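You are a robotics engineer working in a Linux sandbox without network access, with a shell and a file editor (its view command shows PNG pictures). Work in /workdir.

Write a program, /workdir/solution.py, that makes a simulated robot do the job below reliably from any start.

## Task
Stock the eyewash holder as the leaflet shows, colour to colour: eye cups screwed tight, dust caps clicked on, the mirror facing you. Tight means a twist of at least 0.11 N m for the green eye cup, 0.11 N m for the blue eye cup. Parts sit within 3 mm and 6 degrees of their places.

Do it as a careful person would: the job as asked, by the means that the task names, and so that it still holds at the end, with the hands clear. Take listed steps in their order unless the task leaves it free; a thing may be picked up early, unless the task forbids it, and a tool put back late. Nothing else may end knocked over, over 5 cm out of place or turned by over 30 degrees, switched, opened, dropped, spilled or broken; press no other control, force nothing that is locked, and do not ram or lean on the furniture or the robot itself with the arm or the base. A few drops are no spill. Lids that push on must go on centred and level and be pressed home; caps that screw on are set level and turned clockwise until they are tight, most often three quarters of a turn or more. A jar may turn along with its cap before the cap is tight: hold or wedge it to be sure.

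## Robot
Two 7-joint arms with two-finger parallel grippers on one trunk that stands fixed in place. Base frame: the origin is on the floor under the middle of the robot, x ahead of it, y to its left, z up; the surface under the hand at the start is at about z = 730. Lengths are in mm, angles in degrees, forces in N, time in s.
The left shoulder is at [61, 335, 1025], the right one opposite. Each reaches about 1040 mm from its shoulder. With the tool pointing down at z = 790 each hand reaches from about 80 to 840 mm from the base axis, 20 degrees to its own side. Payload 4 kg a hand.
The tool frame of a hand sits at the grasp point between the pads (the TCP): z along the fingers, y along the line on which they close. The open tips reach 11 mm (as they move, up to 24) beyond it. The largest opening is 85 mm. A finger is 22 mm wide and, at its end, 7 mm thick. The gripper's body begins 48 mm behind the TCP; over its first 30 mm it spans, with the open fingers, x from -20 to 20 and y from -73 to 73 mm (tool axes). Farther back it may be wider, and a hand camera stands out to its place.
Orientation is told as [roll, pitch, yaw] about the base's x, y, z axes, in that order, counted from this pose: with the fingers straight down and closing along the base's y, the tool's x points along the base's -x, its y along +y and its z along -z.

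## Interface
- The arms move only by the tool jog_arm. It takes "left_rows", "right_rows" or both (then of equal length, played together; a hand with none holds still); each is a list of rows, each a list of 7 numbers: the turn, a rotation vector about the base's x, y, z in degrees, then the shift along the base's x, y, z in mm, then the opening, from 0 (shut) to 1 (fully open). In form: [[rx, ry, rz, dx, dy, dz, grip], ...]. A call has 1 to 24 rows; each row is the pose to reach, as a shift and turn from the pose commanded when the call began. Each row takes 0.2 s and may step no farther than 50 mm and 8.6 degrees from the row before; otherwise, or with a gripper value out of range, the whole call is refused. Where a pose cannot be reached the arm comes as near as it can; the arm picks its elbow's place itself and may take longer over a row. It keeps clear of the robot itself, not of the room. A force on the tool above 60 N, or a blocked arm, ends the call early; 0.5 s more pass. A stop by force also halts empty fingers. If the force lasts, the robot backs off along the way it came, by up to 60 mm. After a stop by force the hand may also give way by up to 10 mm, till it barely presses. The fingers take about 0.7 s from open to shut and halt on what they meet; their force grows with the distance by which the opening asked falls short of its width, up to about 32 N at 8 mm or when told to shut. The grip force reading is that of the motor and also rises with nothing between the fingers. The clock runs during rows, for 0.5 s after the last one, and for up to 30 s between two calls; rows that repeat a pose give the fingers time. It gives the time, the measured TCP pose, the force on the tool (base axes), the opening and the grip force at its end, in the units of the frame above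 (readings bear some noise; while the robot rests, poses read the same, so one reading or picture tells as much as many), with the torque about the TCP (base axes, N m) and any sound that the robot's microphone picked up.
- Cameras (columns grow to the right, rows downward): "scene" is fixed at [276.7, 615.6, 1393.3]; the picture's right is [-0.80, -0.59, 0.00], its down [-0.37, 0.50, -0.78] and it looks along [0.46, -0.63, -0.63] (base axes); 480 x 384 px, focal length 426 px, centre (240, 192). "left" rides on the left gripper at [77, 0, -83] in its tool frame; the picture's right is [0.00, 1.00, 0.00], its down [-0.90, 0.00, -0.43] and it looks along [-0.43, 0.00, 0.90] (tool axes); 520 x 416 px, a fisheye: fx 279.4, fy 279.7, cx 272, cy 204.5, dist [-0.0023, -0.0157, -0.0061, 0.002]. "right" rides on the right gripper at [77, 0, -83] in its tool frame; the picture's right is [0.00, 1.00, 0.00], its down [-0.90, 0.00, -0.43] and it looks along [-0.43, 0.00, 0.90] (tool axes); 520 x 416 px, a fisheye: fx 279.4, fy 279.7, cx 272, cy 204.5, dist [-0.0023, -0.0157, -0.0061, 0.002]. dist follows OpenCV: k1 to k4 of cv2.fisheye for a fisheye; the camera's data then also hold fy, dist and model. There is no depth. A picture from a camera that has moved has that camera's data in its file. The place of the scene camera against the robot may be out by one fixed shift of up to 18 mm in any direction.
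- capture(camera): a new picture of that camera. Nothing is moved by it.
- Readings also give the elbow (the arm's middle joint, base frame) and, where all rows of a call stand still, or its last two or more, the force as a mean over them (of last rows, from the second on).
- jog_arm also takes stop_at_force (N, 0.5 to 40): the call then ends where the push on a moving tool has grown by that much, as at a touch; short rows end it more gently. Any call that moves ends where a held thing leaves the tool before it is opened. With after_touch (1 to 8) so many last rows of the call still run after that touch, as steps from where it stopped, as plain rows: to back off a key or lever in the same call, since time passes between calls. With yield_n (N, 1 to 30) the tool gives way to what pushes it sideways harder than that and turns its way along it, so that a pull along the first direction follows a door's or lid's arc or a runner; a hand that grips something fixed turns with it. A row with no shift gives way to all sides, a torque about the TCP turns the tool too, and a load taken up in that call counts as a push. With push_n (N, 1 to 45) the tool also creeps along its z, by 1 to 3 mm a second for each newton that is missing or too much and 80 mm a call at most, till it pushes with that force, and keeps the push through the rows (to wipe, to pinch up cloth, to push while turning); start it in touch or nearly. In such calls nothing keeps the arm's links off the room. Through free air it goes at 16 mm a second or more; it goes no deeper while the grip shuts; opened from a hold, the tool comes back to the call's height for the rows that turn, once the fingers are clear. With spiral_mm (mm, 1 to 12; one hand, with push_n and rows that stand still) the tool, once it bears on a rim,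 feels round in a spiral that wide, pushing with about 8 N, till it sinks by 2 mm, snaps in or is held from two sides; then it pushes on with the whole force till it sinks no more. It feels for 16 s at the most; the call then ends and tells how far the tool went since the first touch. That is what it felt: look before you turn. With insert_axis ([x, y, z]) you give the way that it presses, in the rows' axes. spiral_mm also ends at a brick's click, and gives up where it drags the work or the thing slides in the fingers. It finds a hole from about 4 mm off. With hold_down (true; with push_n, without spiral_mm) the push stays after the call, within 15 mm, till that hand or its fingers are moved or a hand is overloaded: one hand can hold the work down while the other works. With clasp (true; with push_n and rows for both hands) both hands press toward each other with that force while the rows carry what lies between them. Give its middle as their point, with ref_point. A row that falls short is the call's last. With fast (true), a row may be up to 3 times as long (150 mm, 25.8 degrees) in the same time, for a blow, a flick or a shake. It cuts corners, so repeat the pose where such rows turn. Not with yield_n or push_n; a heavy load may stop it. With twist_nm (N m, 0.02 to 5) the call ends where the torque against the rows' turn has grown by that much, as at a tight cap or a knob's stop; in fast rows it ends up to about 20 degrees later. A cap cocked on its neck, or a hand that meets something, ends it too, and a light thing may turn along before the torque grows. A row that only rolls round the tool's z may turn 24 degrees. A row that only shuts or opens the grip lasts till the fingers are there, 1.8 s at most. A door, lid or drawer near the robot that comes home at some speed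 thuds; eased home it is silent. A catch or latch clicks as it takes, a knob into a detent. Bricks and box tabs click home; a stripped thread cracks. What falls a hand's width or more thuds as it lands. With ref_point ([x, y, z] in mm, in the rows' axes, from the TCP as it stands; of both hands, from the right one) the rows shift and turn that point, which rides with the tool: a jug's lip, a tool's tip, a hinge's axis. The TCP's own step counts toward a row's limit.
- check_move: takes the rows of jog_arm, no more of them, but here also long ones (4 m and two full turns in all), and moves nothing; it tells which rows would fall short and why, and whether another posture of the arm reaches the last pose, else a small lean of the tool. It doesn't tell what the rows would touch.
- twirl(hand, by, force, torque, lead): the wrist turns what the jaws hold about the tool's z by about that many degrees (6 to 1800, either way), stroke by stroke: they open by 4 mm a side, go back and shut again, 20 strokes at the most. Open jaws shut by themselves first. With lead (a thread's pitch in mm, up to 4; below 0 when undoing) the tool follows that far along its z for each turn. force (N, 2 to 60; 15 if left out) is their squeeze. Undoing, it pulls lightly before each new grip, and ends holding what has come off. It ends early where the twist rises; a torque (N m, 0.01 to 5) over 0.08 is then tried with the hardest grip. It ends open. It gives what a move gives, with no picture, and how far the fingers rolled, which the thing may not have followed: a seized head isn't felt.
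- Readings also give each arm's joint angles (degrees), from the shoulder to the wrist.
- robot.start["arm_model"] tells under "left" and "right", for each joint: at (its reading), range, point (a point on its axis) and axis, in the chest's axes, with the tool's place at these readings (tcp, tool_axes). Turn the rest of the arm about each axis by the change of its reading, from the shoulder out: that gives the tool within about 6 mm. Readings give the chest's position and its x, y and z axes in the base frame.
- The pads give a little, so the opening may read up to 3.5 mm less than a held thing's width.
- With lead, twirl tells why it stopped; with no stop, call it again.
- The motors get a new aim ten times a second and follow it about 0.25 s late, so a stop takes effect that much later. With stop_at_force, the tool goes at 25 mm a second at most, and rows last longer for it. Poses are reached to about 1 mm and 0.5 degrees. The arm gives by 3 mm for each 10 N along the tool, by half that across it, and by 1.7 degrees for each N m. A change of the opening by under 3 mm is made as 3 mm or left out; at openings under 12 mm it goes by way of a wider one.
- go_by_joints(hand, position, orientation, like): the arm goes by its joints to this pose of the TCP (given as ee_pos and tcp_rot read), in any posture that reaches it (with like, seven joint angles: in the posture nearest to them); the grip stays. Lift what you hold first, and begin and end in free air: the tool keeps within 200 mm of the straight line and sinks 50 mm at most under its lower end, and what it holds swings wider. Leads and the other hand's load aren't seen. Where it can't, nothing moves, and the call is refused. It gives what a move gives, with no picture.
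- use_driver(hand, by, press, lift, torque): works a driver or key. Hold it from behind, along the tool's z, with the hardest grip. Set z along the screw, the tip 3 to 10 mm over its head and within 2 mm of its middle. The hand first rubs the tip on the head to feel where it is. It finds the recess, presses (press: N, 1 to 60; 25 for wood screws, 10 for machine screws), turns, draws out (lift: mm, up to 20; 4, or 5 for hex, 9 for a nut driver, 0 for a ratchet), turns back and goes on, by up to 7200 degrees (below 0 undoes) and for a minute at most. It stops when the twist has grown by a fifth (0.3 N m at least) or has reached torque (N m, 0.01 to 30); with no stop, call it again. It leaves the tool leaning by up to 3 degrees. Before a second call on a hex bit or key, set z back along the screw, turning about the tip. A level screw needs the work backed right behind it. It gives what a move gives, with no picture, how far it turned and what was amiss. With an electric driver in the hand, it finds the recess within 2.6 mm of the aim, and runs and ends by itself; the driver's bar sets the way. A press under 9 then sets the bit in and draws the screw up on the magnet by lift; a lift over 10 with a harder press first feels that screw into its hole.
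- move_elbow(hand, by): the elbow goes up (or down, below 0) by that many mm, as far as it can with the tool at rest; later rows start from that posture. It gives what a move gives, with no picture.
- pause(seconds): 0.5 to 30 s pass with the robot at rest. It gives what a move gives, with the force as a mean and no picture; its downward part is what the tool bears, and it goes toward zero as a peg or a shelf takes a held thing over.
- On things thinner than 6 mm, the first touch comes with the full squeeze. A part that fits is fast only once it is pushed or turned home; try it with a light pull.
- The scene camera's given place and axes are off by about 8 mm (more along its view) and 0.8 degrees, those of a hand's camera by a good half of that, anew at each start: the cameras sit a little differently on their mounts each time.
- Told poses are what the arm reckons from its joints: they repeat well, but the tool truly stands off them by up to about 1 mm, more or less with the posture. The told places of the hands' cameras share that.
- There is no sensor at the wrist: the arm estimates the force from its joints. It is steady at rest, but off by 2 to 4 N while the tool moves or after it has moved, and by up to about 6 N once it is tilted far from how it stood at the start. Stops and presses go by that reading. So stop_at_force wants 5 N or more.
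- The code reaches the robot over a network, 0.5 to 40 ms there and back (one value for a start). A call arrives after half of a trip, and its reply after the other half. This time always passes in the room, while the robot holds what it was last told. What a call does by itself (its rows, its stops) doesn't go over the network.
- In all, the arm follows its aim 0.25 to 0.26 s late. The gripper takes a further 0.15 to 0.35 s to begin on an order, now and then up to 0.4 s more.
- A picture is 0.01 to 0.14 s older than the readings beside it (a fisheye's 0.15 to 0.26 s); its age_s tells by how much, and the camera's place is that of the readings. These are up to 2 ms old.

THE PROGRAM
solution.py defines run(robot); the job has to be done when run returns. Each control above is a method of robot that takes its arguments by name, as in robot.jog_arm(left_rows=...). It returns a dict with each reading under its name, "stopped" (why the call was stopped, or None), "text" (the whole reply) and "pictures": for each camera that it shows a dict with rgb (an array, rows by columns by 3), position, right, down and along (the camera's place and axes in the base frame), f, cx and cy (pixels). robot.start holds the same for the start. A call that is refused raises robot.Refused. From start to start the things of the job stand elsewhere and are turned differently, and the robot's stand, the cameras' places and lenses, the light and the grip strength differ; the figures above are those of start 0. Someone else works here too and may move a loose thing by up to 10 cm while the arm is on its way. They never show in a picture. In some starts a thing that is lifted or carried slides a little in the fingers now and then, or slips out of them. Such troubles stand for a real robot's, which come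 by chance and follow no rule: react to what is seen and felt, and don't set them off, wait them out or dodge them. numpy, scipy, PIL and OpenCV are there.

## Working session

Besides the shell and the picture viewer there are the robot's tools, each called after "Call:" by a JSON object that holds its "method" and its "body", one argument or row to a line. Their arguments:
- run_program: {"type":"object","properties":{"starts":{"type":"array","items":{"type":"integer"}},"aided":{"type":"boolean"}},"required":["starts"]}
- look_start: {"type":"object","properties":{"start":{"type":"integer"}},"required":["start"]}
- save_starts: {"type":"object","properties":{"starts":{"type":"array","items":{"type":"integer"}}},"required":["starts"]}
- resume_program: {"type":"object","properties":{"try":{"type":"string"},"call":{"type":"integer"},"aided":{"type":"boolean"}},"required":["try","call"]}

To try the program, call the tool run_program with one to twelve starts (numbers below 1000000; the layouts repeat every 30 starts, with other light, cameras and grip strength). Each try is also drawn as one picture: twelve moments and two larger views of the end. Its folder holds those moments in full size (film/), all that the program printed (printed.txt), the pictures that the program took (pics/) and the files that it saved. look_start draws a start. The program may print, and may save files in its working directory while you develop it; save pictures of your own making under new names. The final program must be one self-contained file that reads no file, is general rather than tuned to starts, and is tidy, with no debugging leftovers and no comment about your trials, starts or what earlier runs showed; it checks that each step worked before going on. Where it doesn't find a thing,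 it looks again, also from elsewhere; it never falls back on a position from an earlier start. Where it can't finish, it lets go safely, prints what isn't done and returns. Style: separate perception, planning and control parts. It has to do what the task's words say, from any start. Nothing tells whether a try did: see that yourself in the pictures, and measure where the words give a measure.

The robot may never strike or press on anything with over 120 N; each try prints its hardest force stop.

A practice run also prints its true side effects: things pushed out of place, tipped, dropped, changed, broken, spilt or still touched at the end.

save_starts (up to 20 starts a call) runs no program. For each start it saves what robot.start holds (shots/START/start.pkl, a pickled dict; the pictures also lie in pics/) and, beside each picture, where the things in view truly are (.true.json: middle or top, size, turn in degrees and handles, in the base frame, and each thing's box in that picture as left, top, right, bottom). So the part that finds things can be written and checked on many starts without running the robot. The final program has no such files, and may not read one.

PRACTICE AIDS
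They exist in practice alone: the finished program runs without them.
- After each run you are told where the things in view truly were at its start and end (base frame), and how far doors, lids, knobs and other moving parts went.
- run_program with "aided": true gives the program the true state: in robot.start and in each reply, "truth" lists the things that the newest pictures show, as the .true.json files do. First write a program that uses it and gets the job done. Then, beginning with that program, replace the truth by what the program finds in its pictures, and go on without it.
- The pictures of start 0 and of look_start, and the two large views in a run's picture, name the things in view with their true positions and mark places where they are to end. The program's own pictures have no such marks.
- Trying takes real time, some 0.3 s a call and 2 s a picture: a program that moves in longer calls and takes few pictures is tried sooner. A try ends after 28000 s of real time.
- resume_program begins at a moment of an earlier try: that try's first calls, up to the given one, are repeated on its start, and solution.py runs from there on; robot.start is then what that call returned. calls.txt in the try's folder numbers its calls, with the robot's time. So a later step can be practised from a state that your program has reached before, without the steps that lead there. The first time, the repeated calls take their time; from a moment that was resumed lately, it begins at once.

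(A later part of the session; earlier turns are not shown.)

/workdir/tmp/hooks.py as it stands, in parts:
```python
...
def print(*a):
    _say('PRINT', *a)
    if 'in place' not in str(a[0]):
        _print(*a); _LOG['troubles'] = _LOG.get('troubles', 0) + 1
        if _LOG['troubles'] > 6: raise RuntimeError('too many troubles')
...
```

Call:
{"method": "run_program", "body": {
  "starts": [943,944,945,946,947,948,949,950,951]
}}

```text
start 943: the program ran to its end; ended at 1022 s after 688 calls; force stops 0; side effects: none; picture: runs/051_start943/film.png
truly, at the start (base frame, mm): eyewash holder middle [633.0, -43.0, 786.0], turned -10.0 degrees; green eyewash bottle middle [752.0, 154.0, 795.0], turned 82.0 degrees; pink pod middle [496.0, 224.0, 775.0], turned -95.0 degrees; pink pod middle [500.0, 274.0, 775.0], turned -95.0 degrees; pink pod middle [546.0, 220.0, 775.0], turned -95.0 degrees; pink pod middle [550.0, 270.0, 775.0], turned -95.0 degrees; eye pad pack middle [606.0, 243.0, 765.0], turned -95.0 degrees; blue eyewash bottle middle [768.0, -252.0, 795.0], turned 162.0 degrees; yellow pod middle [497.0, -440.0, 775.0], turned -76.0 degrees; yellow pod middle [509.0, -489.0, 775.0], turned -76.0 degrees; yellow pod middle [545.0, -428.0, 775.0], turned -76.0 degrees; yellow pod middle [557.0, -476.0, 775.0], turned -76.0 degrees; eye pad pack middle [608.0, -441.0, 765.0], turned -76.0 degrees; mirror middle [663.0, 243.0, 793.0], turned -95.0 degrees; green eye cup middle [572.0, 147.0, 755.0], turned -95.0 degrees; green dust cap middle [499.0, 157.0, 743.0], turned -95.0 degrees
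truly, at the end (base frame, mm): eyewash holder middle [583.0, -79.0, 786.0], turned -90.0 degrees; green eyewash bottle middle [599.0, 32.0, 803.0], turned 64.0 degrees; pink pod middle [537.0, -133.0, 779.0], turned -89.0 degrees; pink pod middle [537.0, -62.0, 779.0], turned -90.0 degrees; pink pod middle [536.0, -25.0, 779.0], turned -87.0 degrees; pink pod middle [537.0, -98.0, 779.0], turned -91.0 degrees; eye pad pack middle [536.0, 32.0, 769.0], turned -90.0 degrees; blue eyewash bottle middle [599.0, -191.0, 803.0], turned 119.0 degrees; yellow pod middle [577.0, -134.0, 779.0], turned -89.0 degrees; yellow pod middle [577.0, -25.0, 779.0], turned -89.0 degrees; yellow pod middle [576.0, -62.0, 779.0], turned -90.0 degrees; yellow pod middle [577.0, -98.0, 779.0], turned -90.0 degrees; eye pad pack middle [537.0, -192.0, 769.0], turned -90.0 degrees; mirror middle [627.0, -80.0, 797.0], turned -90.0 degrees; green eye cup middle [599.0, 32.0, 875.0], turned -92.0 degrees; green dust cap middle [599.0, 32.0, 896.0], turned -49.0 degrees
The green bottle is in place.
The blue bottle is in place.
The green eye cup is in place.
The blue eye cup is in place.
The green dust cap is in place.
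The blue dust cap is in place.
The mirror is in place.
The yellow pod 1 is in place.
The yellow pod 2 is in place.
The yellow pod 3 is in place.
The yellow pod 4 is in place.
The pink pod 1 is in place.
The pink pod 2 is in place.
The pink pod 3 is in place.
The pink pod 4 is in place.
The eye pad pack 1 is in place.
The eye pad pack 2 is in place.
The holder is stocked.

start 944: the program ran to its end; ended at 996 s after 684 calls; force stops 0; side effects: none; picture: runs/051_start944/film.png
truly, at the start (base frame, mm): eyewash holder middle [683.0, -50.0, 786.0], turned 159.0 degrees; green eyewash bottle middle [822.0, 252.0, 795.0], turned 92.0 degrees; pink pod middle [547.0, 269.0, 775.0], turned -94.0 degrees; pink pod middle [550.0, 319.0, 775.0], turned -94.0 degrees; pink pod middle [597.0, 266.0, 775.0], turned -94.0 degrees; pink pod middle [600.0, 316.0, 775.0], turned -94.0 degrees; eye pad pack middle [656.0, 290.0, 765.0], turned -94.0 degrees; blue eyewash bottle middle [733.0, -354.0, 799.0], turned -175.0 degrees; yellow pod middle [564.0, -351.0, 775.0], turned -81.0 degrees; yellow pod middle [572.0, -400.0, 775.0], turned -81.0 degrees; yellow pod middle [614.0, -343.0, 775.0], turned -81.0 degrees; yellow pod middle [621.0, -393.0, 775.0], turned -81.0 degrees; eye pad pack middle [675.0, -362.0, 765.0], turned -81.0 degrees; mirror middle [713.0, 291.0, 793.0], turned -94.0 degrees; green eye cup middle [624.0, 194.0, 755.0], turned -94.0 degrees; green dust cap middle [550.0, 203.0, 743.0], turned -94.0 degrees
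truly, at the end (base frame, mm): eyewash holder middle [581.0, -28.0, 786.0], turned -90.0 degrees; green eyewash bottle middle [596.0, 84.0, 803.0], turned 105.0 degrees; pink pod middle [534.0, 25.0, 779.0], turned -89.0 degrees; pink pod middle [535.0, -47.0, 779.0], turned -91.0 degrees; pink pod middle [535.0, -83.0, 779.0], turned -89.0 degrees; pink pod middle [535.0, -11.0, 779.0], turned -91.0 degrees; eye pad pack middle [534.0, 83.0, 769.0], turned -89.0 degrees; blue eyewash bottle middle [598.0, -140.0, 803.0], turned 145.0 degrees; yellow pod middle [575.0, -82.0, 779.0], turned -90.0 degrees; yellow pod middle [574.0, 25.0, 779.0], turned -91.0 degrees; yellow pod middle [575.0, -11.0, 779.0], turned -90.0 degrees; yellow pod middle [575.0, -46.0, 779.0], turned -90.0 degrees; eye pad pack middle [535.0, -140.0, 769.0], turned -90.0 degrees; mirror middle [625.0, -29.0, 797.0], turned -90.0 degrees; green eye cup middle [596.0, 84.0, 875.0], turned -91.0 degrees; green dust cap middle [596.0, 84.0, 896.0], turned -150.0 degrees
The green bottle is in place.
The blue bottle is in place.
The green eye cup is in place.
The blue eye cup is in place.
The green dust cap is in place.
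The blue dust cap is in place.
The mirror is in place.
The yellow pod 1 is in place.
The yellow pod 2 is in place.
The yellow pod 3 is in place.
The yellow pod 4 is in place.
The pink pod 1 is in place.
The pink pod 2 is in place.
The pink pod 3 is in place.
The pink pod 4 is in place.
The eye pad pack 1 is in place.
The eye pad pack 2 is in place.
The holder is stocked.

start 945: the program ran to its end; ended at 1014 s after 683 calls; force stops 0; side effects: none; picture: runs/051_start945/film.png
truly, at the start (base frame, mm): eyewash holder middle [574.0, -11.0, 786.0], turned 160.0 degrees; green eyewash bottle middle [724.0, 267.0, 795.0], turned 74.0 degrees; pink pod middle [457.0, 374.0, 775.0], turned -95.0 degrees; pink pod middle [461.0, 424.0, 775.0], turned -95.0 degrees; pink pod middle [507.0, 370.0, 775.0], turned -95.0 degrees; pink pod middle [511.0, 420.0, 775.0], turned -95.0 degrees; eye pad pack middle [567.0, 394.0, 765.0], turned -95.0 degrees; blue eyewash bottle middle [780.0, -209.0, 795.0], turned -90.0 degrees; yellow pod middle [449.0, -264.0, 775.0], turned -92.0 degrees; yellow pod middle [448.0, -314.0, 775.0], turned -92.0 degrees; yellow pod middle [499.0, -266.0, 775.0], turned -92.0 degrees; yellow pod middle [498.0, -316.0, 775.0], turned -92.0 degrees; eye pad pack middle [556.0, -296.0, 765.0], turned -92.0 degrees; mirror middle [624.0, 394.0, 793.0], turned -95.0 degrees; green eye cup middle [534.0, 298.0, 755.0], turned -95.0 degrees; green dust cap middle [460.0, 308.0, 743.0], turned -95.0 degrees
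truly, at the end (base frame, mm): eyewash holder middle [582.0, 25.0, 786.0], turned -90.0 degrees; green eyewash bottle middle [597.0, 137.0, 803.0], turned 121.0 degrees; pink pod middle [536.0, -30.0, 779.0], turned -90.0 degrees; pink pod middle [536.0, 7.0, 779.0], turned -90.0 degrees; pink pod middle [536.0, 78.0, 779.0], turned -89.0 degrees; pink pod middle [536.0, 42.0, 779.0], turned -90.0 degrees; eye pad pack middle [536.0, 136.0, 769.0], turned -90.0 degrees; blue eyewash bottle middle [598.0, -87.0, 803.0], turned -89.0 degrees; yellow pod middle [576.0, -29.0, 779.0], turned -90.0 degrees; yellow pod middle [575.0, 78.0, 779.0], turned -90.0 degrees; yellow pod middle [575.0, 43.0, 779.0], turned -90.0 degrees; yellow pod middle [576.0, 7.0, 779.0], turned -90.0 degrees; eye pad pack middle [536.0, -87.0, 769.0], turned -89.0 degrees; mirror middle [626.0, 25.0, 797.0], turned -90.0 degrees; green eye cup middle [597.0, 137.0, 875.0], turned -88.0 degrees; green dust cap middle [597.0, 137.0, 896.0], turned -45.0 degrees
The green bottle is in place.
The blue bottle is in place.
The green eye cup is in place.
The blue eye cup is in place.
The green dust cap is in place.
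The blue dust cap is in place.
The mirror is in place.
The yellow pod 1 is in place.
The yellow pod 2 is in place.
The yellow pod 3 is in place.
The yellow pod 4 is in place.
The pink pod 1 is in place.
The pink pod 2 is in place.
The pink pod 3 is in place.
The pink pod 4 is in place.
The eye pad pack 1 is in place.
The eye pad pack 2 is in place.
The holder is stocked.

start 946: the program ran to its end; ended at 1086 s after 733 calls; force stops 0; side effects: none; picture: runs/051_start946/film.png
truly, at the start (base frame, mm): eyewash holder middle [650.0, -22.0, 786.0], turned -50.0 degrees; green eyewash bottle middle [833.0, 236.0, 795.0], turned 109.0 degrees; pink pod middle [603.0, 315.0, 775.0], turned -90.0 degrees; pink pod middle [602.0, 365.0, 775.0], turned -90.0 degrees; pink pod middle [653.0, 315.0, 775.0], turned -90.0 degrees; pink pod middle [652.0, 365.0, 775.0], turned -90.0 degrees; eye pad pack middle [710.0, 343.0, 765.0], turned -90.0 degrees; blue eyewash bottle middle [884.0, -324.0, 795.0], turned -65.0 degrees; yellow pod middle [564.0, -320.0, 775.0], turned -90.0 degrees; yellow pod middle [564.0, -370.0, 775.0], turned -90.0 degrees; yellow pod middle [614.0, -320.0, 775.0], turned -90.0 degrees; yellow pod middle [614.0, -370.0, 775.0], turned -90.0 degrees; eye pad pack middle [672.0, -349.0, 765.0], turned -90.0 degrees; mirror middle [770.0, 349.0, 793.0], turned -90.0 degrees; green eye cup middle [685.0, 245.0, 755.0], turned -90.0 degrees; green dust cap middle [611.0, 249.0, 743.0], turned -90.0 degrees
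truly, at the end (base frame, mm): eyewash holder middle [581.0, -2.0, 786.0], turned -90.0 degrees; green eyewash bottle middle [596.0, 110.0, 803.0], turned 125.0 degrees; pink pod middle [535.0, 51.0, 779.0], turned -89.0 degrees; pink pod middle [535.0, -21.0, 779.0], turned -90.0 degrees; pink pod middle [536.0, -56.0, 779.0], turned -91.0 degrees; pink pod middle [535.0, 16.0, 779.0], turned -90.0 degrees; eye pad pack middle [534.0, 109.0, 769.0], turned -90.0 degrees; blue eyewash bottle middle [598.0, -115.0, 803.0], turned -80.0 degrees; yellow pod middle [576.0, -56.0, 779.0], turned -87.0 degrees; yellow pod middle [575.0, 52.0, 779.0], turned -89.0 degrees; yellow pod middle [575.0, 16.0, 779.0], turned -90.0 degrees; yellow pod middle [575.0, -21.0, 779.0], turned -90.0 degrees; eye pad pack middle [536.0, -115.0, 769.0], turned -89.0 degrees; mirror middle [625.0, -2.0, 797.0], turned -90.0 degrees; green eye cup middle [596.0, 110.0, 875.0], turned -114.0 degrees; green dust cap middle [596.0, 110.0, 896.0], turned -49.0 degrees
The green bottle is in place.
The blue bottle is in place.
The green eye cup is in place.
The blue eye cup is in place.
The green dust cap is in place.
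The blue dust cap is in place.
The mirror is in place.
The yellow pod 1 is in place.
The yellow pod 2 is in place.
The yellow pod 3 is in place.
The yellow pod 4 is in place.
The pink pod 1 is in place.
The pink pod 2 is in place.
The pink pod 3 is in place.
The pink pod 4 is in place.
eye pad pack 1: it has moved in the fingers.
The eye pad pack 1 is in place.
The eye pad pack 2 is in place.
The holder is stocked.

start 947: the program ran to its end; ended at 1069 s after 724 calls; force stops 0; side effects: none; picture: runs/051_start947/film.png
truly, at the start (base frame, mm): eyewash holder middle [667.0, 60.0, 786.0], turned -158.0 degrees; green eyewash bottle middle [779.0, 340.0, 795.0], turned -180.0 degrees; pink pod middle [503.0, 320.0, 775.0], turned -90.0 degrees; pink pod middle [503.0, 370.0, 775.0], turned -90.0 degrees; pink pod middle [553.0, 320.0, 775.0], turned -90.0 degrees; pink pod middle [553.0, 370.0, 775.0], turned -90.0 degrees; eye pad pack middle [611.0, 348.0, 765.0], turned -90.0 degrees; blue eyewash bottle middle [763.0, -127.0, 795.0], turned 81.0 degrees; yellow pod middle [505.0, -234.0, 775.0], turned -98.0 degrees; yellow pod middle [498.0, -284.0, 775.0], turned -98.0 degrees; yellow pod middle [554.0, -242.0, 775.0], turned -98.0 degrees; yellow pod middle [547.0, -291.0, 775.0], turned -98.0 degrees; eye pad pack middle [608.0, -278.0, 765.0], turned -98.0 degrees; mirror middle [668.0, 352.0, 793.0], turned -90.0 degrees; green eye cup middle [584.0, 250.0, 755.0], turned -90.0 degrees; green dust cap middle [510.0, 254.0, 743.0], turned -90.0 degrees
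truly, at the end (base frame, mm): eyewash holder middle [583.0, 39.0, 786.0], turned -90.0 degrees; green eyewash bottle middle [599.0, 151.0, 803.0], turned -148.0 degrees; pink pod middle [536.0, -15.0, 779.0], turned -89.0 degrees; pink pod middle [537.0, 21.0, 779.0], turned -90.0 degrees; pink pod middle [537.0, 92.0, 779.0], turned -89.0 degrees; pink pod middle [537.0, 57.0, 779.0], turned -91.0 degrees; eye pad pack middle [537.0, 151.0, 769.0], turned -90.0 degrees; blue eyewash bottle middle [598.0, -74.0, 803.0], turned 79.0 degrees; yellow pod middle [576.0, -15.0, 779.0], turned -91.0 degrees; yellow pod middle [577.0, 57.0, 779.0], turned -90.0 degrees; yellow pod middle [577.0, 93.0, 779.0], turned -90.0 degrees; yellow pod middle [576.0, 21.0, 779.0], turned -91.0 degrees; eye pad pack middle [536.0, -73.0, 769.0], turned -90.0 degrees; mirror middle [627.0, 39.0, 797.0], turned -90.0 degrees; green eye cup middle [599.0, 151.0, 875.0], turned -72.0 degrees; green dust cap middle [599.0, 151.0, 896.0], turned -29.0 degrees
The green bottle is in place.
The blue bottle is in place.
The green eye cup is in place.
The blue eye cup is in place.
The green dust cap is in place.
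blue dust cap: the fingers do not get around it.
The blue dust cap is in place.
The mirror is in place.
The yellow pod 1 is in place.
The yellow pod 2 is in place.
The yellow pod 3 is in place.
The yellow pod 4 is in place.
The pink pod 1 is in place.
The pink pod 2 is in place.
The pink pod 3 is in place.
The pink pod 4 is in place.
The eye pad pack 1 is in place.
The eye pad pack 2 is in place.
The holder is stocked.

start 948: the program ran to its end; ended at 1078 s after 699 calls; force stops 0; side effects: none; picture: runs/051_start948/film.png
truly, at the start (base frame, mm): eyewash holder middle [673.0, 76.0, 786.0], turned -171.0 degrees; green eyewash bottle middle [895.0, 357.0, 795.0], turned 67.0 degrees; pink pod middle [557.0, 311.0, 775.0], turned -85.0 degrees; pink pod middle [552.0, 360.0, 775.0], turned -85.0 degrees; pink pod middle [606.0, 315.0, 775.0], turned -85.0 degrees; pink pod middle [602.0, 365.0, 775.0], turned -85.0 degrees; eye pad pack middle [662.0, 348.0, 765.0], turned -85.0 degrees; blue eyewash bottle middle [900.0, -259.0, 795.0], turned -78.0 degrees; yellow pod middle [556.0, -270.0, 775.0], turned -98.0 degrees; yellow pod middle [549.0, -320.0, 775.0], turned -98.0 degrees; yellow pod middle [605.0, -277.0, 775.0], turned -98.0 degrees; yellow pod middle [598.0, -326.0, 775.0], turned -98.0 degrees; eye pad pack middle [659.0, -312.0, 765.0], turned -98.0 degrees; mirror middle [717.0, 358.0, 793.0], turned -85.0 degrees; green eye cup middle [644.0, 248.0, 755.0], turned -85.0 degrees; green dust cap middle [570.0, 245.0, 743.0], turned -85.0 degrees
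truly, at the end (base frame, mm): eyewash holder middle [582.0, 18.0, 786.0], turned -90.0 degrees; green eyewash bottle middle [600.0, 130.0, 803.0], turned 79.0 degrees; pink pod middle [537.0, 72.0, 779.0], turned -91.0 degrees; pink pod middle [537.0, 37.0, 779.0], turned -88.0 degrees; pink pod middle [536.0, -35.0, 779.0], turned -90.0 degrees; pink pod middle [536.0, 1.0, 779.0], turned -90.0 degrees; eye pad pack middle [538.0, 130.0, 769.0], turned -90.0 degrees; blue eyewash bottle middle [598.0, -94.0, 803.0], turned -94.0 degrees; yellow pod middle [577.0, 72.0, 779.0], turned -90.0 degrees; yellow pod middle [576.0, 37.0, 779.0], turned -90.0 degrees; yellow pod middle [576.0, -35.0, 779.0], turned -91.0 degrees; yellow pod middle [576.0, 1.0, 779.0], turned -90.0 degrees; eye pad pack middle [535.0, -93.0, 769.0], turned -91.0 degrees; mirror middle [627.0, 18.0, 797.0], turned -90.0 degrees; green eye cup middle [600.0, 130.0, 875.0], turned -73.0 degrees; green dust cap middle [600.0, 130.0, 896.0], turned -150.0 degrees
turning the holder: the holder is not where it was.
The green bottle is in place.
The blue bottle is in place.
The green eye cup is in place.
The blue eye cup is in place.
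The green dust cap is in place.
The blue dust cap is in place.
The mirror is in place.
The yellow pod 1 is in place.
The yellow pod 2 is in place.
The yellow pod 3 is in place.
The yellow pod 4 is in place.
The pink pod 1 is in place.
The pink pod 2 is in place.
The pink pod 3 is in place.
The pink pod 4 is in place.
The eye pad pack 1 is in place.
The eye pad pack 2 is in place.
The holder is stocked.

start 949: the program ran to its end; ended at 970 s after 652 calls; force stops 0; side effects: none; picture: runs/051_start949/film.png
truly, at the start (base frame, mm): eyewash holder middle [590.0, -9.0, 786.0], turned -91.0 degrees; green eyewash bottle middle [845.0, 168.0, 795.0], turned 154.0 degrees; pink pod middle [570.0, 300.0, 775.0], turned -87.0 degrees; pink pod middle [567.0, 350.0, 775.0], turned -87.0 degrees; pink pod middle [620.0, 303.0, 775.0], turned -87.0 degrees; pink pod middle [617.0, 352.0, 775.0], turned -87.0 degrees; eye pad pack middle [676.0, 334.0, 765.0], turned -87.0 degrees; blue eyewash bottle middle [753.0, -325.0, 799.0], turned -1.0 degrees; yellow pod middle [585.0, -311.0, 775.0], turned -92.0 degrees; yellow pod middle [583.0, -361.0, 775.0], turned -92.0 degrees; yellow pod middle [635.0, -313.0, 775.0], turned -92.0 degrees; yellow pod middle [633.0, -363.0, 775.0], turned -92.0 degrees; eye pad pack middle [692.0, -342.0, 765.0], turned -92.0 degrees; mirror middle [732.0, 342.0, 793.0], turned -87.0 degrees; green eye cup middle [655.0, 234.0, 755.0], turned -87.0 degrees; green dust cap middle [581.0, 234.0, 743.0], turned -87.0 degrees
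truly, at the end (base frame, mm): eyewash holder middle [590.0, -9.0, 786.0], turned -91.0 degrees; green eyewash bottle middle [608.0, 103.0, 803.0], turned 169.0 degrees; pink pod middle [545.0, 46.0, 779.0], turned -90.0 degrees; pink pod middle [545.0, 10.0, 779.0], turned -91.0 degrees; pink pod middle [544.0, -62.0, 779.0], turned -89.0 degrees; pink pod middle [544.0, -26.0, 779.0], turned -92.0 degrees; eye pad pack middle [545.0, 103.0, 769.0], turned -91.0 degrees; blue eyewash bottle middle [605.0, -121.0, 803.0], turned -44.0 degrees; yellow pod middle [584.0, -63.0, 779.0], turned -91.0 degrees; yellow pod middle [585.0, 45.0, 779.0], turned -90.0 degrees; yellow pod middle [584.0, 9.0, 779.0], turned -90.0 degrees; yellow pod middle [584.0, -27.0, 779.0], turned -90.0 degrees; eye pad pack middle [543.0, -120.0, 769.0], turned -91.0 degrees; mirror middle [634.0, -9.0, 797.0], turned -91.0 degrees; green eye cup middle [608.0, 103.0, 875.0], turned -74.0 degrees; green dust cap middle [608.0, 103.0, 896.0], turned -47.0 degrees
The green bottle is in place.
The blue bottle is in place.
The green eye cup is in place.
The blue eye cup is in place.
The green dust cap is in place.
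The blue dust cap is in place.
The mirror is in place.
The yellow pod 1 is in place.
The yellow pod 2 is in place.
The yellow pod 3 is in place.
The yellow pod 4 is in place.
The pink pod 1 is in place.
The pink pod 2 is in place.
The pink pod 3 is in place.
The pink pod 4 is in place.
The eye pad pack 1 is in place.
The eye pad pack 2 is in place.
The holder is stocked.

start 950: the program ran to its end; ended at 1002 s after 682 calls; force stops 0; side effects: none; picture: runs/051_start950/film.png
truly, at the start (base frame, mm): eyewash holder middle [616.0, -154.0, 786.0], turned -19.0 degrees; green eyewash bottle middle [719.0, 73.0, 795.0], turned 115.0 degrees; pink pod middle [445.0, 198.0, 775.0], turned -90.0 degrees; pink pod middle [445.0, 248.0, 775.0], turned -90.0 degrees; pink pod middle [495.0, 198.0, 775.0], turned -90.0 degrees; pink pod middle [495.0, 248.0, 775.0], turned -90.0 degrees; eye pad pack middle [553.0, 227.0, 765.0], turned -90.0 degrees; blue eyewash bottle middle [669.0, -376.0, 799.0], turned -101.0 degrees; yellow pod middle [505.0, -409.0, 775.0], turned -101.0 degrees; yellow pod middle [496.0, -458.0, 775.0], turned -101.0 degrees; yellow pod middle [555.0, -418.0, 775.0], turned -101.0 degrees; yellow pod middle [545.0, -467.0, 775.0], turned -101.0 degrees; eye pad pack middle [606.0, -456.0, 765.0], turned -101.0 degrees; mirror middle [609.0, 232.0, 793.0], turned -90.0 degrees; green eye cup middle [527.0, 129.0, 755.0], turned -90.0 degrees; green dust cap middle [453.0, 132.0, 743.0], turned -90.0 degrees
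truly, at the end (base frame, mm): eyewash holder middle [581.0, -97.0, 786.0], turned -90.0 degrees; green eyewash bottle middle [597.0, 16.0, 803.0], turned 101.0 degrees; pink pod middle [535.0, -151.0, 779.0], turned -90.0 degrees; pink pod middle [535.0, -114.0, 779.0], turned -89.0 degrees; pink pod middle [535.0, -43.0, 779.0], turned -89.0 degrees; pink pod middle [535.0, -78.0, 779.0], turned -90.0 degrees; eye pad pack middle [534.0, 15.0, 769.0], turned -90.0 degrees; blue eyewash bottle middle [596.0, -209.0, 803.0], turned -170.0 degrees; yellow pod middle [575.0, -150.0, 779.0], turned -91.0 degrees; yellow pod middle [574.0, -115.0, 779.0], turned -90.0 degrees; yellow pod middle [574.0, -79.0, 779.0], turned -89.0 degrees; yellow pod middle [575.0, -43.0, 779.0], turned -91.0 degrees; eye pad pack middle [535.0, -208.0, 769.0], turned -90.0 degrees; mirror middle [625.0, -96.0, 797.0], turned -90.0 degrees; green eye cup middle [597.0, 16.0, 875.0], turned -88.0 degrees; green dust cap middle [597.0, 16.0, 896.0], turned -44.0 degrees
The green bottle is in place.
The blue bottle is in place.
The green eye cup is in place.
The blue eye cup is in place.
The green dust cap is in place.
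The blue dust cap is in place.
The mirror is in place.
The yellow pod 1 is in place.
The yellow pod 2 is in place.
The yellow pod 3 is in place.
The yellow pod 4 is in place.
The pink pod 1 is in place.
The pink pod 2 is in place.
The pink pod 3 is in place.
The pink pod 4 is in place.
The eye pad pack 1 is in place.
The eye pad pack 2 is in place.
The holder is stocked.

start 951: the program ran to its end; ended at 990 s after 648 calls; force stops 0; side effects: none; picture: runs/051_start951/film.png
truly, at the start (base frame, mm): eyewash holder middle [650.0, 33.0, 786.0], turned -4.0 degrees; green eyewash bottle middle [779.0, 192.0, 795.0], turned -103.0 degrees; pink pod middle [597.0, 373.0, 775.0], turned -96.0 degrees; pink pod middle [602.0, 423.0, 775.0], turned -96.0 degrees; pink pod middle [647.0, 368.0, 775.0], turned -96.0 degrees; pink pod middle [652.0, 418.0, 775.0], turned -96.0 degrees; eye pad pack middle [707.0, 390.0, 765.0], turned -96.0 degrees; blue eyewash bottle middle [894.0, -179.0, 795.0], turned -142.0 degrees; yellow pod middle [545.0, -320.0, 775.0], turned -77.0 degrees; yellow pod middle [557.0, -368.0, 775.0], turned -77.0 degrees; yellow pod middle [594.0, -308.0, 775.0], turned -77.0 degrees; yellow pod middle [605.0, -357.0, 775.0], turned -77.0 degrees; eye pad pack middle [657.0, -322.0, 765.0], turned -77.0 degrees; mirror middle [764.0, 389.0, 793.0], turned -96.0 degrees; green eye cup middle [671.0, 295.0, 755.0], turned -96.0 degrees; green dust cap middle [598.0, 307.0, 743.0], turned -96.0 degrees
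truly, at the end (base frame, mm): eyewash holder middle [582.0, 16.0, 786.0], turned -90.0 degrees; green eyewash bottle middle [598.0, 129.0, 803.0], turned -101.0 degrees; pink pod middle [535.0, 70.0, 779.0], turned -89.0 degrees; pink pod middle [536.0, -2.0, 779.0], turned -89.0 degrees; pink pod middle [536.0, -38.0, 779.0], turned -89.0 degrees; pink pod middle [535.0, 34.0, 779.0], turned -90.0 degrees; eye pad pack middle [535.0, 127.0, 769.0], turned -90.0 degrees; blue eyewash bottle middle [598.0, -96.0, 803.0], turned -157.0 degrees; yellow pod middle [576.0, -38.0, 779.0], turned -90.0 degrees; yellow pod middle [575.0, 70.0, 779.0], turned -90.0 degrees; yellow pod middle [576.0, 35.0, 779.0], turned -90.0 degrees; yellow pod middle [576.0, -2.0, 779.0], turned -90.0 degrees; eye pad pack middle [536.0, -95.0, 769.0], turned -90.0 degrees; mirror middle [626.0, 17.0, 797.0], turned -90.0 degrees; green eye cup middle [598.0, 129.0, 875.0], turned -88.0 degrees; green dust cap middle [598.0, 129.0, 896.0], turned -45.0 degrees
The green bottle is in place.
The blue bottle is in place.
The green eye cup is in place.
The blue eye cup is in place.
The green dust cap is in place.
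The blue dust cap is in place.
The mirror is in place.
The yellow pod 1 is in place.
The yellow pod 2 is in place.
The yellow pod 3 is in place.
The yellow pod 4 is in place.
The pink pod 1 is in place.
The pink pod 2 is in place.
The pink pod 3 is in place.
The pink pod 4 is in place.
The eye pad pack 1 is in place.
The eye pad pack 2 is in place.
The holder is stocked.
```

```bash
cd /workdir; cmp solution.py tmp/final_v4.py && echo "solution is v4"; cat tmp/pics.py; ls runs/050_start936/pics | head -70 | tr '\n' ' '; echo; ls runs/050_start942/pics/*.png | wc -l; cat runs/050_start942/pics/$(ls runs/050_start942/pics | grep json | sed -n 20p) | head -c 900
```

```text
solution is v4
import sys,glob,numpy as np,cv2
from PIL import Image
d=glob.glob(f'/workdir/runs/{sys.argv[1]}*')[0];ims=[]
for n in sys.argv[2:]:
    p=glob.glob(d+f'/pics/{int(n):03d}_*.png')[0]
    im=np.array(Image.open(p).convert('RGB')).astype(float)
    im=np.clip(im*min(2.2,220/np.percentile(im,97)),0,255).astype('uint8').copy()
    cv2.putText(im,n,(5,20),0,.6,(255,0,0),2);ims.append(im)
while len(ims)%3: ims.append(ims[0]*0)
Image.fromarray(np.vstack([np.hstack(ims[i:i+3]) for i in range(0,len(ims),3)])).save('/workdir/tmp/a.png')
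000_left.json 000_left.png 000_right.json 000_right.png 000_scene.json 000_scene.png 007_left.json 007_left.png 011_left.json 011_left.png 014_left.json 014_left.png 018_right.json 018_right.png 021_right.json 021_right.png 025_right.json 025_right.png 029_right.json 029_right.png 043_right.json 043_right.png 048_left.json 048_left.png 053_left.json 053_left.png 063_left.json 063_left.png 068_left.json 068_left.png 081_left.json 081_left.png 086_right.json 086_right.png 090_right.json 090_right.png 1000_left.json 1000_left.png 1003_right.json 1003_right.png 1007_right.json 1007_right.png 1011_right.json 1011_right.png 1014_left.json 1014_left.png 1017_left.json 1017_left.png 1021_left.json 1021_left.png 1024_left.json 1024_left.png 1028_right.json 1028_right.png 1031_right.json 1031_right.png 1034_right.json 1034_right.png 1037_right.json 1037_right.png 103_left.json 103_left.png 1041_left.json 1041_left.png 1045_right.json 1045_right.png 1049_left.json 1049_left.png 1052_left.json 1052_left.png 
168
{"position": [582.4, -429.7, 906.8], "right": [-0.1239, -0.9923, -0.0005], "down": [-0.9789, 0.1224, -0.1642], "along": [0.1629, -0.0198, -0.9865], "f": 279.4, "cx": 272.0, "cy": 204.5, "fy": 279.7, "dist": [-0.0023, -0.0157, -0.0061, 0.002], "model": "fisheye", "age_s": 0.249}
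```

```bash
cd /workdir && sed -n 82,104p runs/050_start936/calls.txt | tr '\n' ';'; echo; ls runs/050_start936/film; python tmp/pics.py 050_start936 86 90 103; sed -n 200,225p src/d_planning.py
```

```text
82 142.1 s jog_arm;83 143.1 s pause;84 143.2 s capture;85 145.1 s jog_arm;86 146.1 s pause;87 146.1 s capture;88 147.9 s jog_arm;89 148.9 s pause;90 148.9 s capture;91 151.8 s jog_arm;92 152.8 s pause;93 152.8 s capture;94 155.5 s jog_arm;95 156.6 s pause;96 156.6 s capture;97 158.3 s jog_arm;98 159.3 s pause;99 159.4 s capture;100 164.1 s jog_arm;101 165.1 s pause;102 165.1 s capture;103 167.2 s jog_arm;104 168.2 s jog_arm;
00_0s.png
01_51s.png
02_102s.png
03_148s.png
04_211s.png
05_296s.png
06_503s.png
07_690s.png
08_853s.png
09_997s.png
10_1226s.png
11_1379s.png
    if load and np.linalg.norm((end.position - start.position)[:2]) > 20:
        allowances.insert(0, (load.slid(15), 18))
    if passable(hand, [start, end], opening, things, allowances[0][0], 15):
        return [end]
    heights = np.arange(min(start.position[2], end.position[2]), 1060, 15)
    for (carried, margin), height in itertools.product(allowances, heights):
        up, down = (drawn_in(hand, pose.raised(max(0, height - pose.position[2]))) for pose in (start, end))
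        middle = drawn_in(hand, up.toward(down, 0.5))
        across = [up, down] if np.allclose(middle.position, up.toward(down, 0.5).position) else [up, middle, down]
        if (max(strain(hand, up), strain(hand, down)) <= 1
                and min(clearance(pose, opening, things, carried, margin) for pose in across) >= margin
                and passable(hand, across, opening, things, carried, margin)
                and passable(hand, [start, up], opening, things, load, room[0])
                and passable(hand, [down, end], opening, things, load, room[1])):
            poses = [start, *across, end]
            return [b for a, b in zip(poses, poses[1:]) if sum(a.gap(b)) > 0.5 or b is end]
    raise Trouble(f"the {hand} hand finds no clear way")


def grasp_cost(hand, pose, opening, things, rise):
    """How tight and how strained it is to come down to a pose from `rise` above it."""
    effort = max(strain(hand, pose), strain(hand, pose.raised(rise)))
    if effort > 1:
        return math.inf
    gap = 12.0
    for height in (0, 20, 45):
```

View /workdir/tmp/a.png

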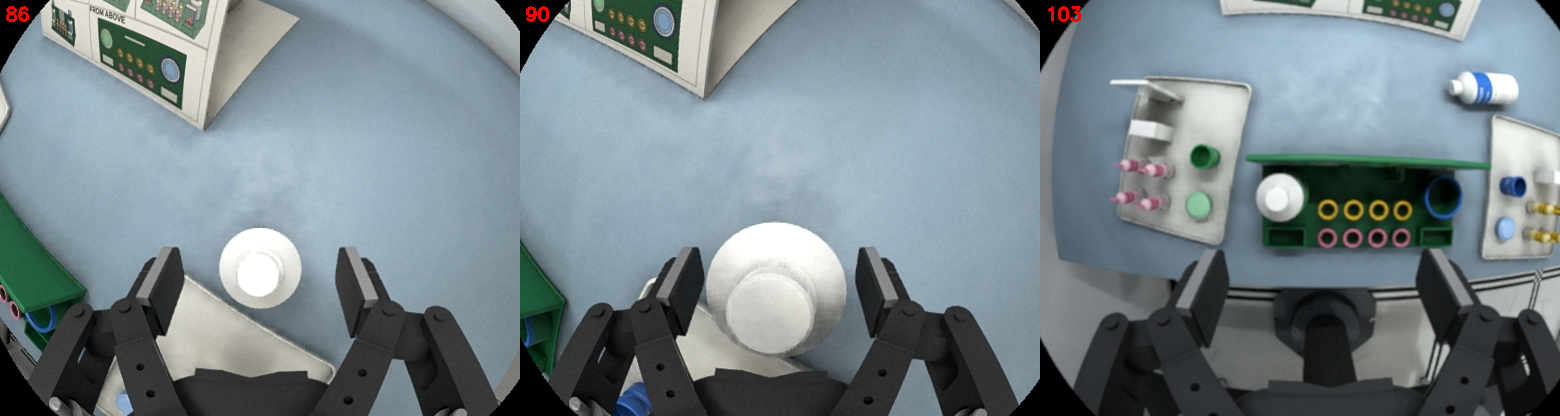

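View /workdir/runs/050_start936/film.png

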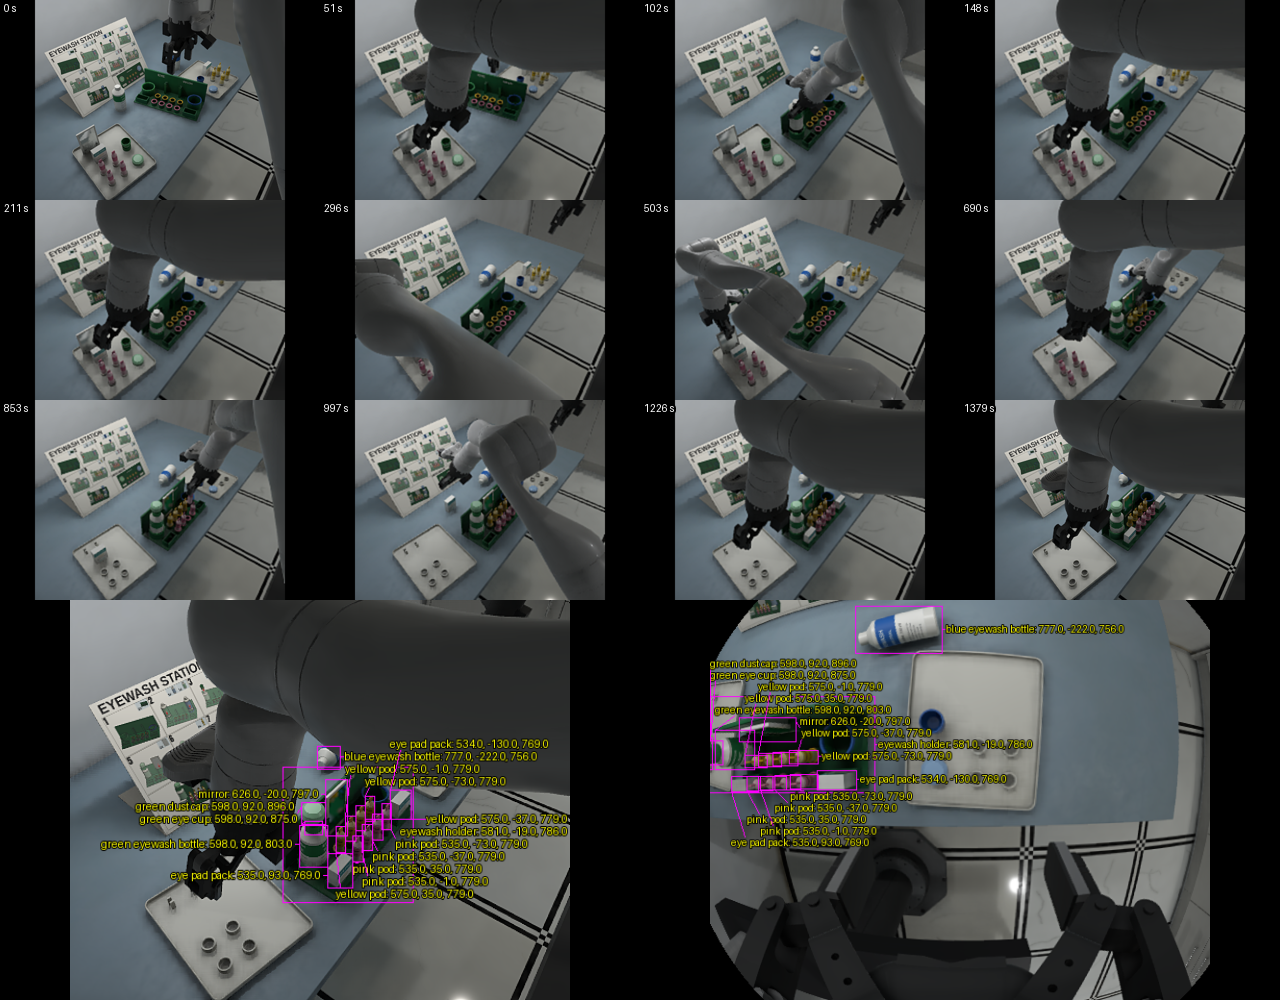

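```bash
cd /workdir && sed -n 66,82p runs/050_start936/calls.txt | tr '\n' ';'; echo; python - <<'E'
import json,glob
for p in sorted(glob.glob('/workdir/runs/050_start942/pics/*.json'),key=lambda p:int(p.split('/')[-1].split('_')[0])):
    n=int(p.split('/')[-1].split('_')[0]);j=json.load(open(p))
    if 290<n<480 or n>1020: print(p.split('/')[-1][:-5],j['position'],end='; ')
E
```

```text
66 120.6 s jog_arm;67 123.0 s jog_arm;68 124.0 s pause;69 124.0 s capture;70 125.0 s jog_arm;71 128.5 s jog_arm;72 129.6 s pause;73 129.6 s capture;74 130.5 s jog_arm;75 131.4 s jog_arm;76 132.4 s jog_arm;77 133.3 s jog_arm;78 135.1 s jog_arm;79 136.2 s jog_arm;80 137.8 s jog_arm;81 140.0 s jog_arm;82 142.1 s jog_arm;
306_right [672.9, -173.6, 1040.3]; 311_left [605.4, 192.4, 986.1]; 315_left [604.1, 187.1, 940.4]; 324_left [625.3, -137.9, 1055.2]; 333_left [625.8, -138.6, 1017.9]; 342_left [626.0, -138.3, 1017.8]; 351_left [627.1, -136.4, 1017.9]; 361_left [628.0, -138.6, 1018.0]; 368_left [625.9, -138.0, 1017.9]; 375_left [626.9, -138.9, 1018.1]; 385_left [624.4, -135.9, 1017.9]; 399_left [622.8, 49.7, 1143.3]; 403_left [710.9, 269.8, 1129.5]; 407_left [572.4, 329.7, 1149.6]; 411_right [622.6, -50.6, 1144.8]; 415_right [710.9, -269.9, 1132.1]; 419_right [572.9, -329.7, 1150.3]; 422_left [607.1, 183.1, 986.5]; 426_left [607.3, 179.4, 940.9]; 436_left [627.9, -137.1, 1056.6]; 444_left [627.2, -138.3, 1018.9]; 451_left [626.5, -138.0, 1018.8]; 460_left [626.8, -135.4, 1018.6]; 471_left [625.6, -138.2, 1019.3]; 1024_right [548.1, -192.7, 945.9]; 1032_right [547.7, -192.9, 925.4]; 1035_right [547.9, -193.2, 909.3]; 1039_right [547.7, -192.5, 960.1]; 1043_left [527.4, -81.9, 1066.5]; 1047_right [527.6, -80.3, 1067.4]; 1052_left [622.6, 51.0, 1143.3]; 1055_left [710.8, 270.6, 1130.3]; 1059_left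 [573.7, 328.9, 1149.0]; 1062_right [623.9, -49.0, 1144.6]; 1066_right [710.6, -270.5, 1130.8]; 1069_right [572.8, -330.5, 1150.5]; 1072_left [612.1, 195.2, 986.1]; 1076_left [611.9, 193.2, 940.9]; 1083_left [627.2, -136.9, 1056.1]; 1091_left [625.9, -137.5, 1018.0]; 1102_left [625.0, -137.4, 1015.8]; 1106_left [526.7, -82.5, 1066.4]; 1110_right [527.6, -81.0, 1067.0]; 
```

```bash
cd /workdir && python tmp/pics.py 050_start942 315 333 385 444 1076 1091; grep -n "MIRROR\|RAIL" src/b_models.py src/d_planning.py src/c_perception.py
```

```text
src/b_models.py:195:MIRROR = Kind("mirror", [block((-35, 35), (-3, 3), (0, 118), "white")],
src/b_models.py:207:RAILS = (0, 45)
src/b_models.py:209:SOCKET_RIM, WELL_RIM, POCKET_RIM, RAIL_RIM = 29.4, 46.1, 31.0, 70.0
src/b_models.py:224:        solids.append(block((side * 30, side * 41), (38, 52), (7.5, RAIL_RIM), "green", traced=False))
src/d_planning.py:44:    MIRROR: Handling(6, 84, 17, 26, 9, (0, 12, -12, 24, -24), ALONG, lift=32, depth=RAIL_RIM - HOLDER_FLOOR, slack=34),
src/d_planning.py:85:    return [*bottles, *cups, *caps, slot(MIRROR, *RAILS), *pods, *packs]
src/c_perception.py:121:    if kind is MIRROR:  # only its narrow ends tell where it is lengthwise
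```

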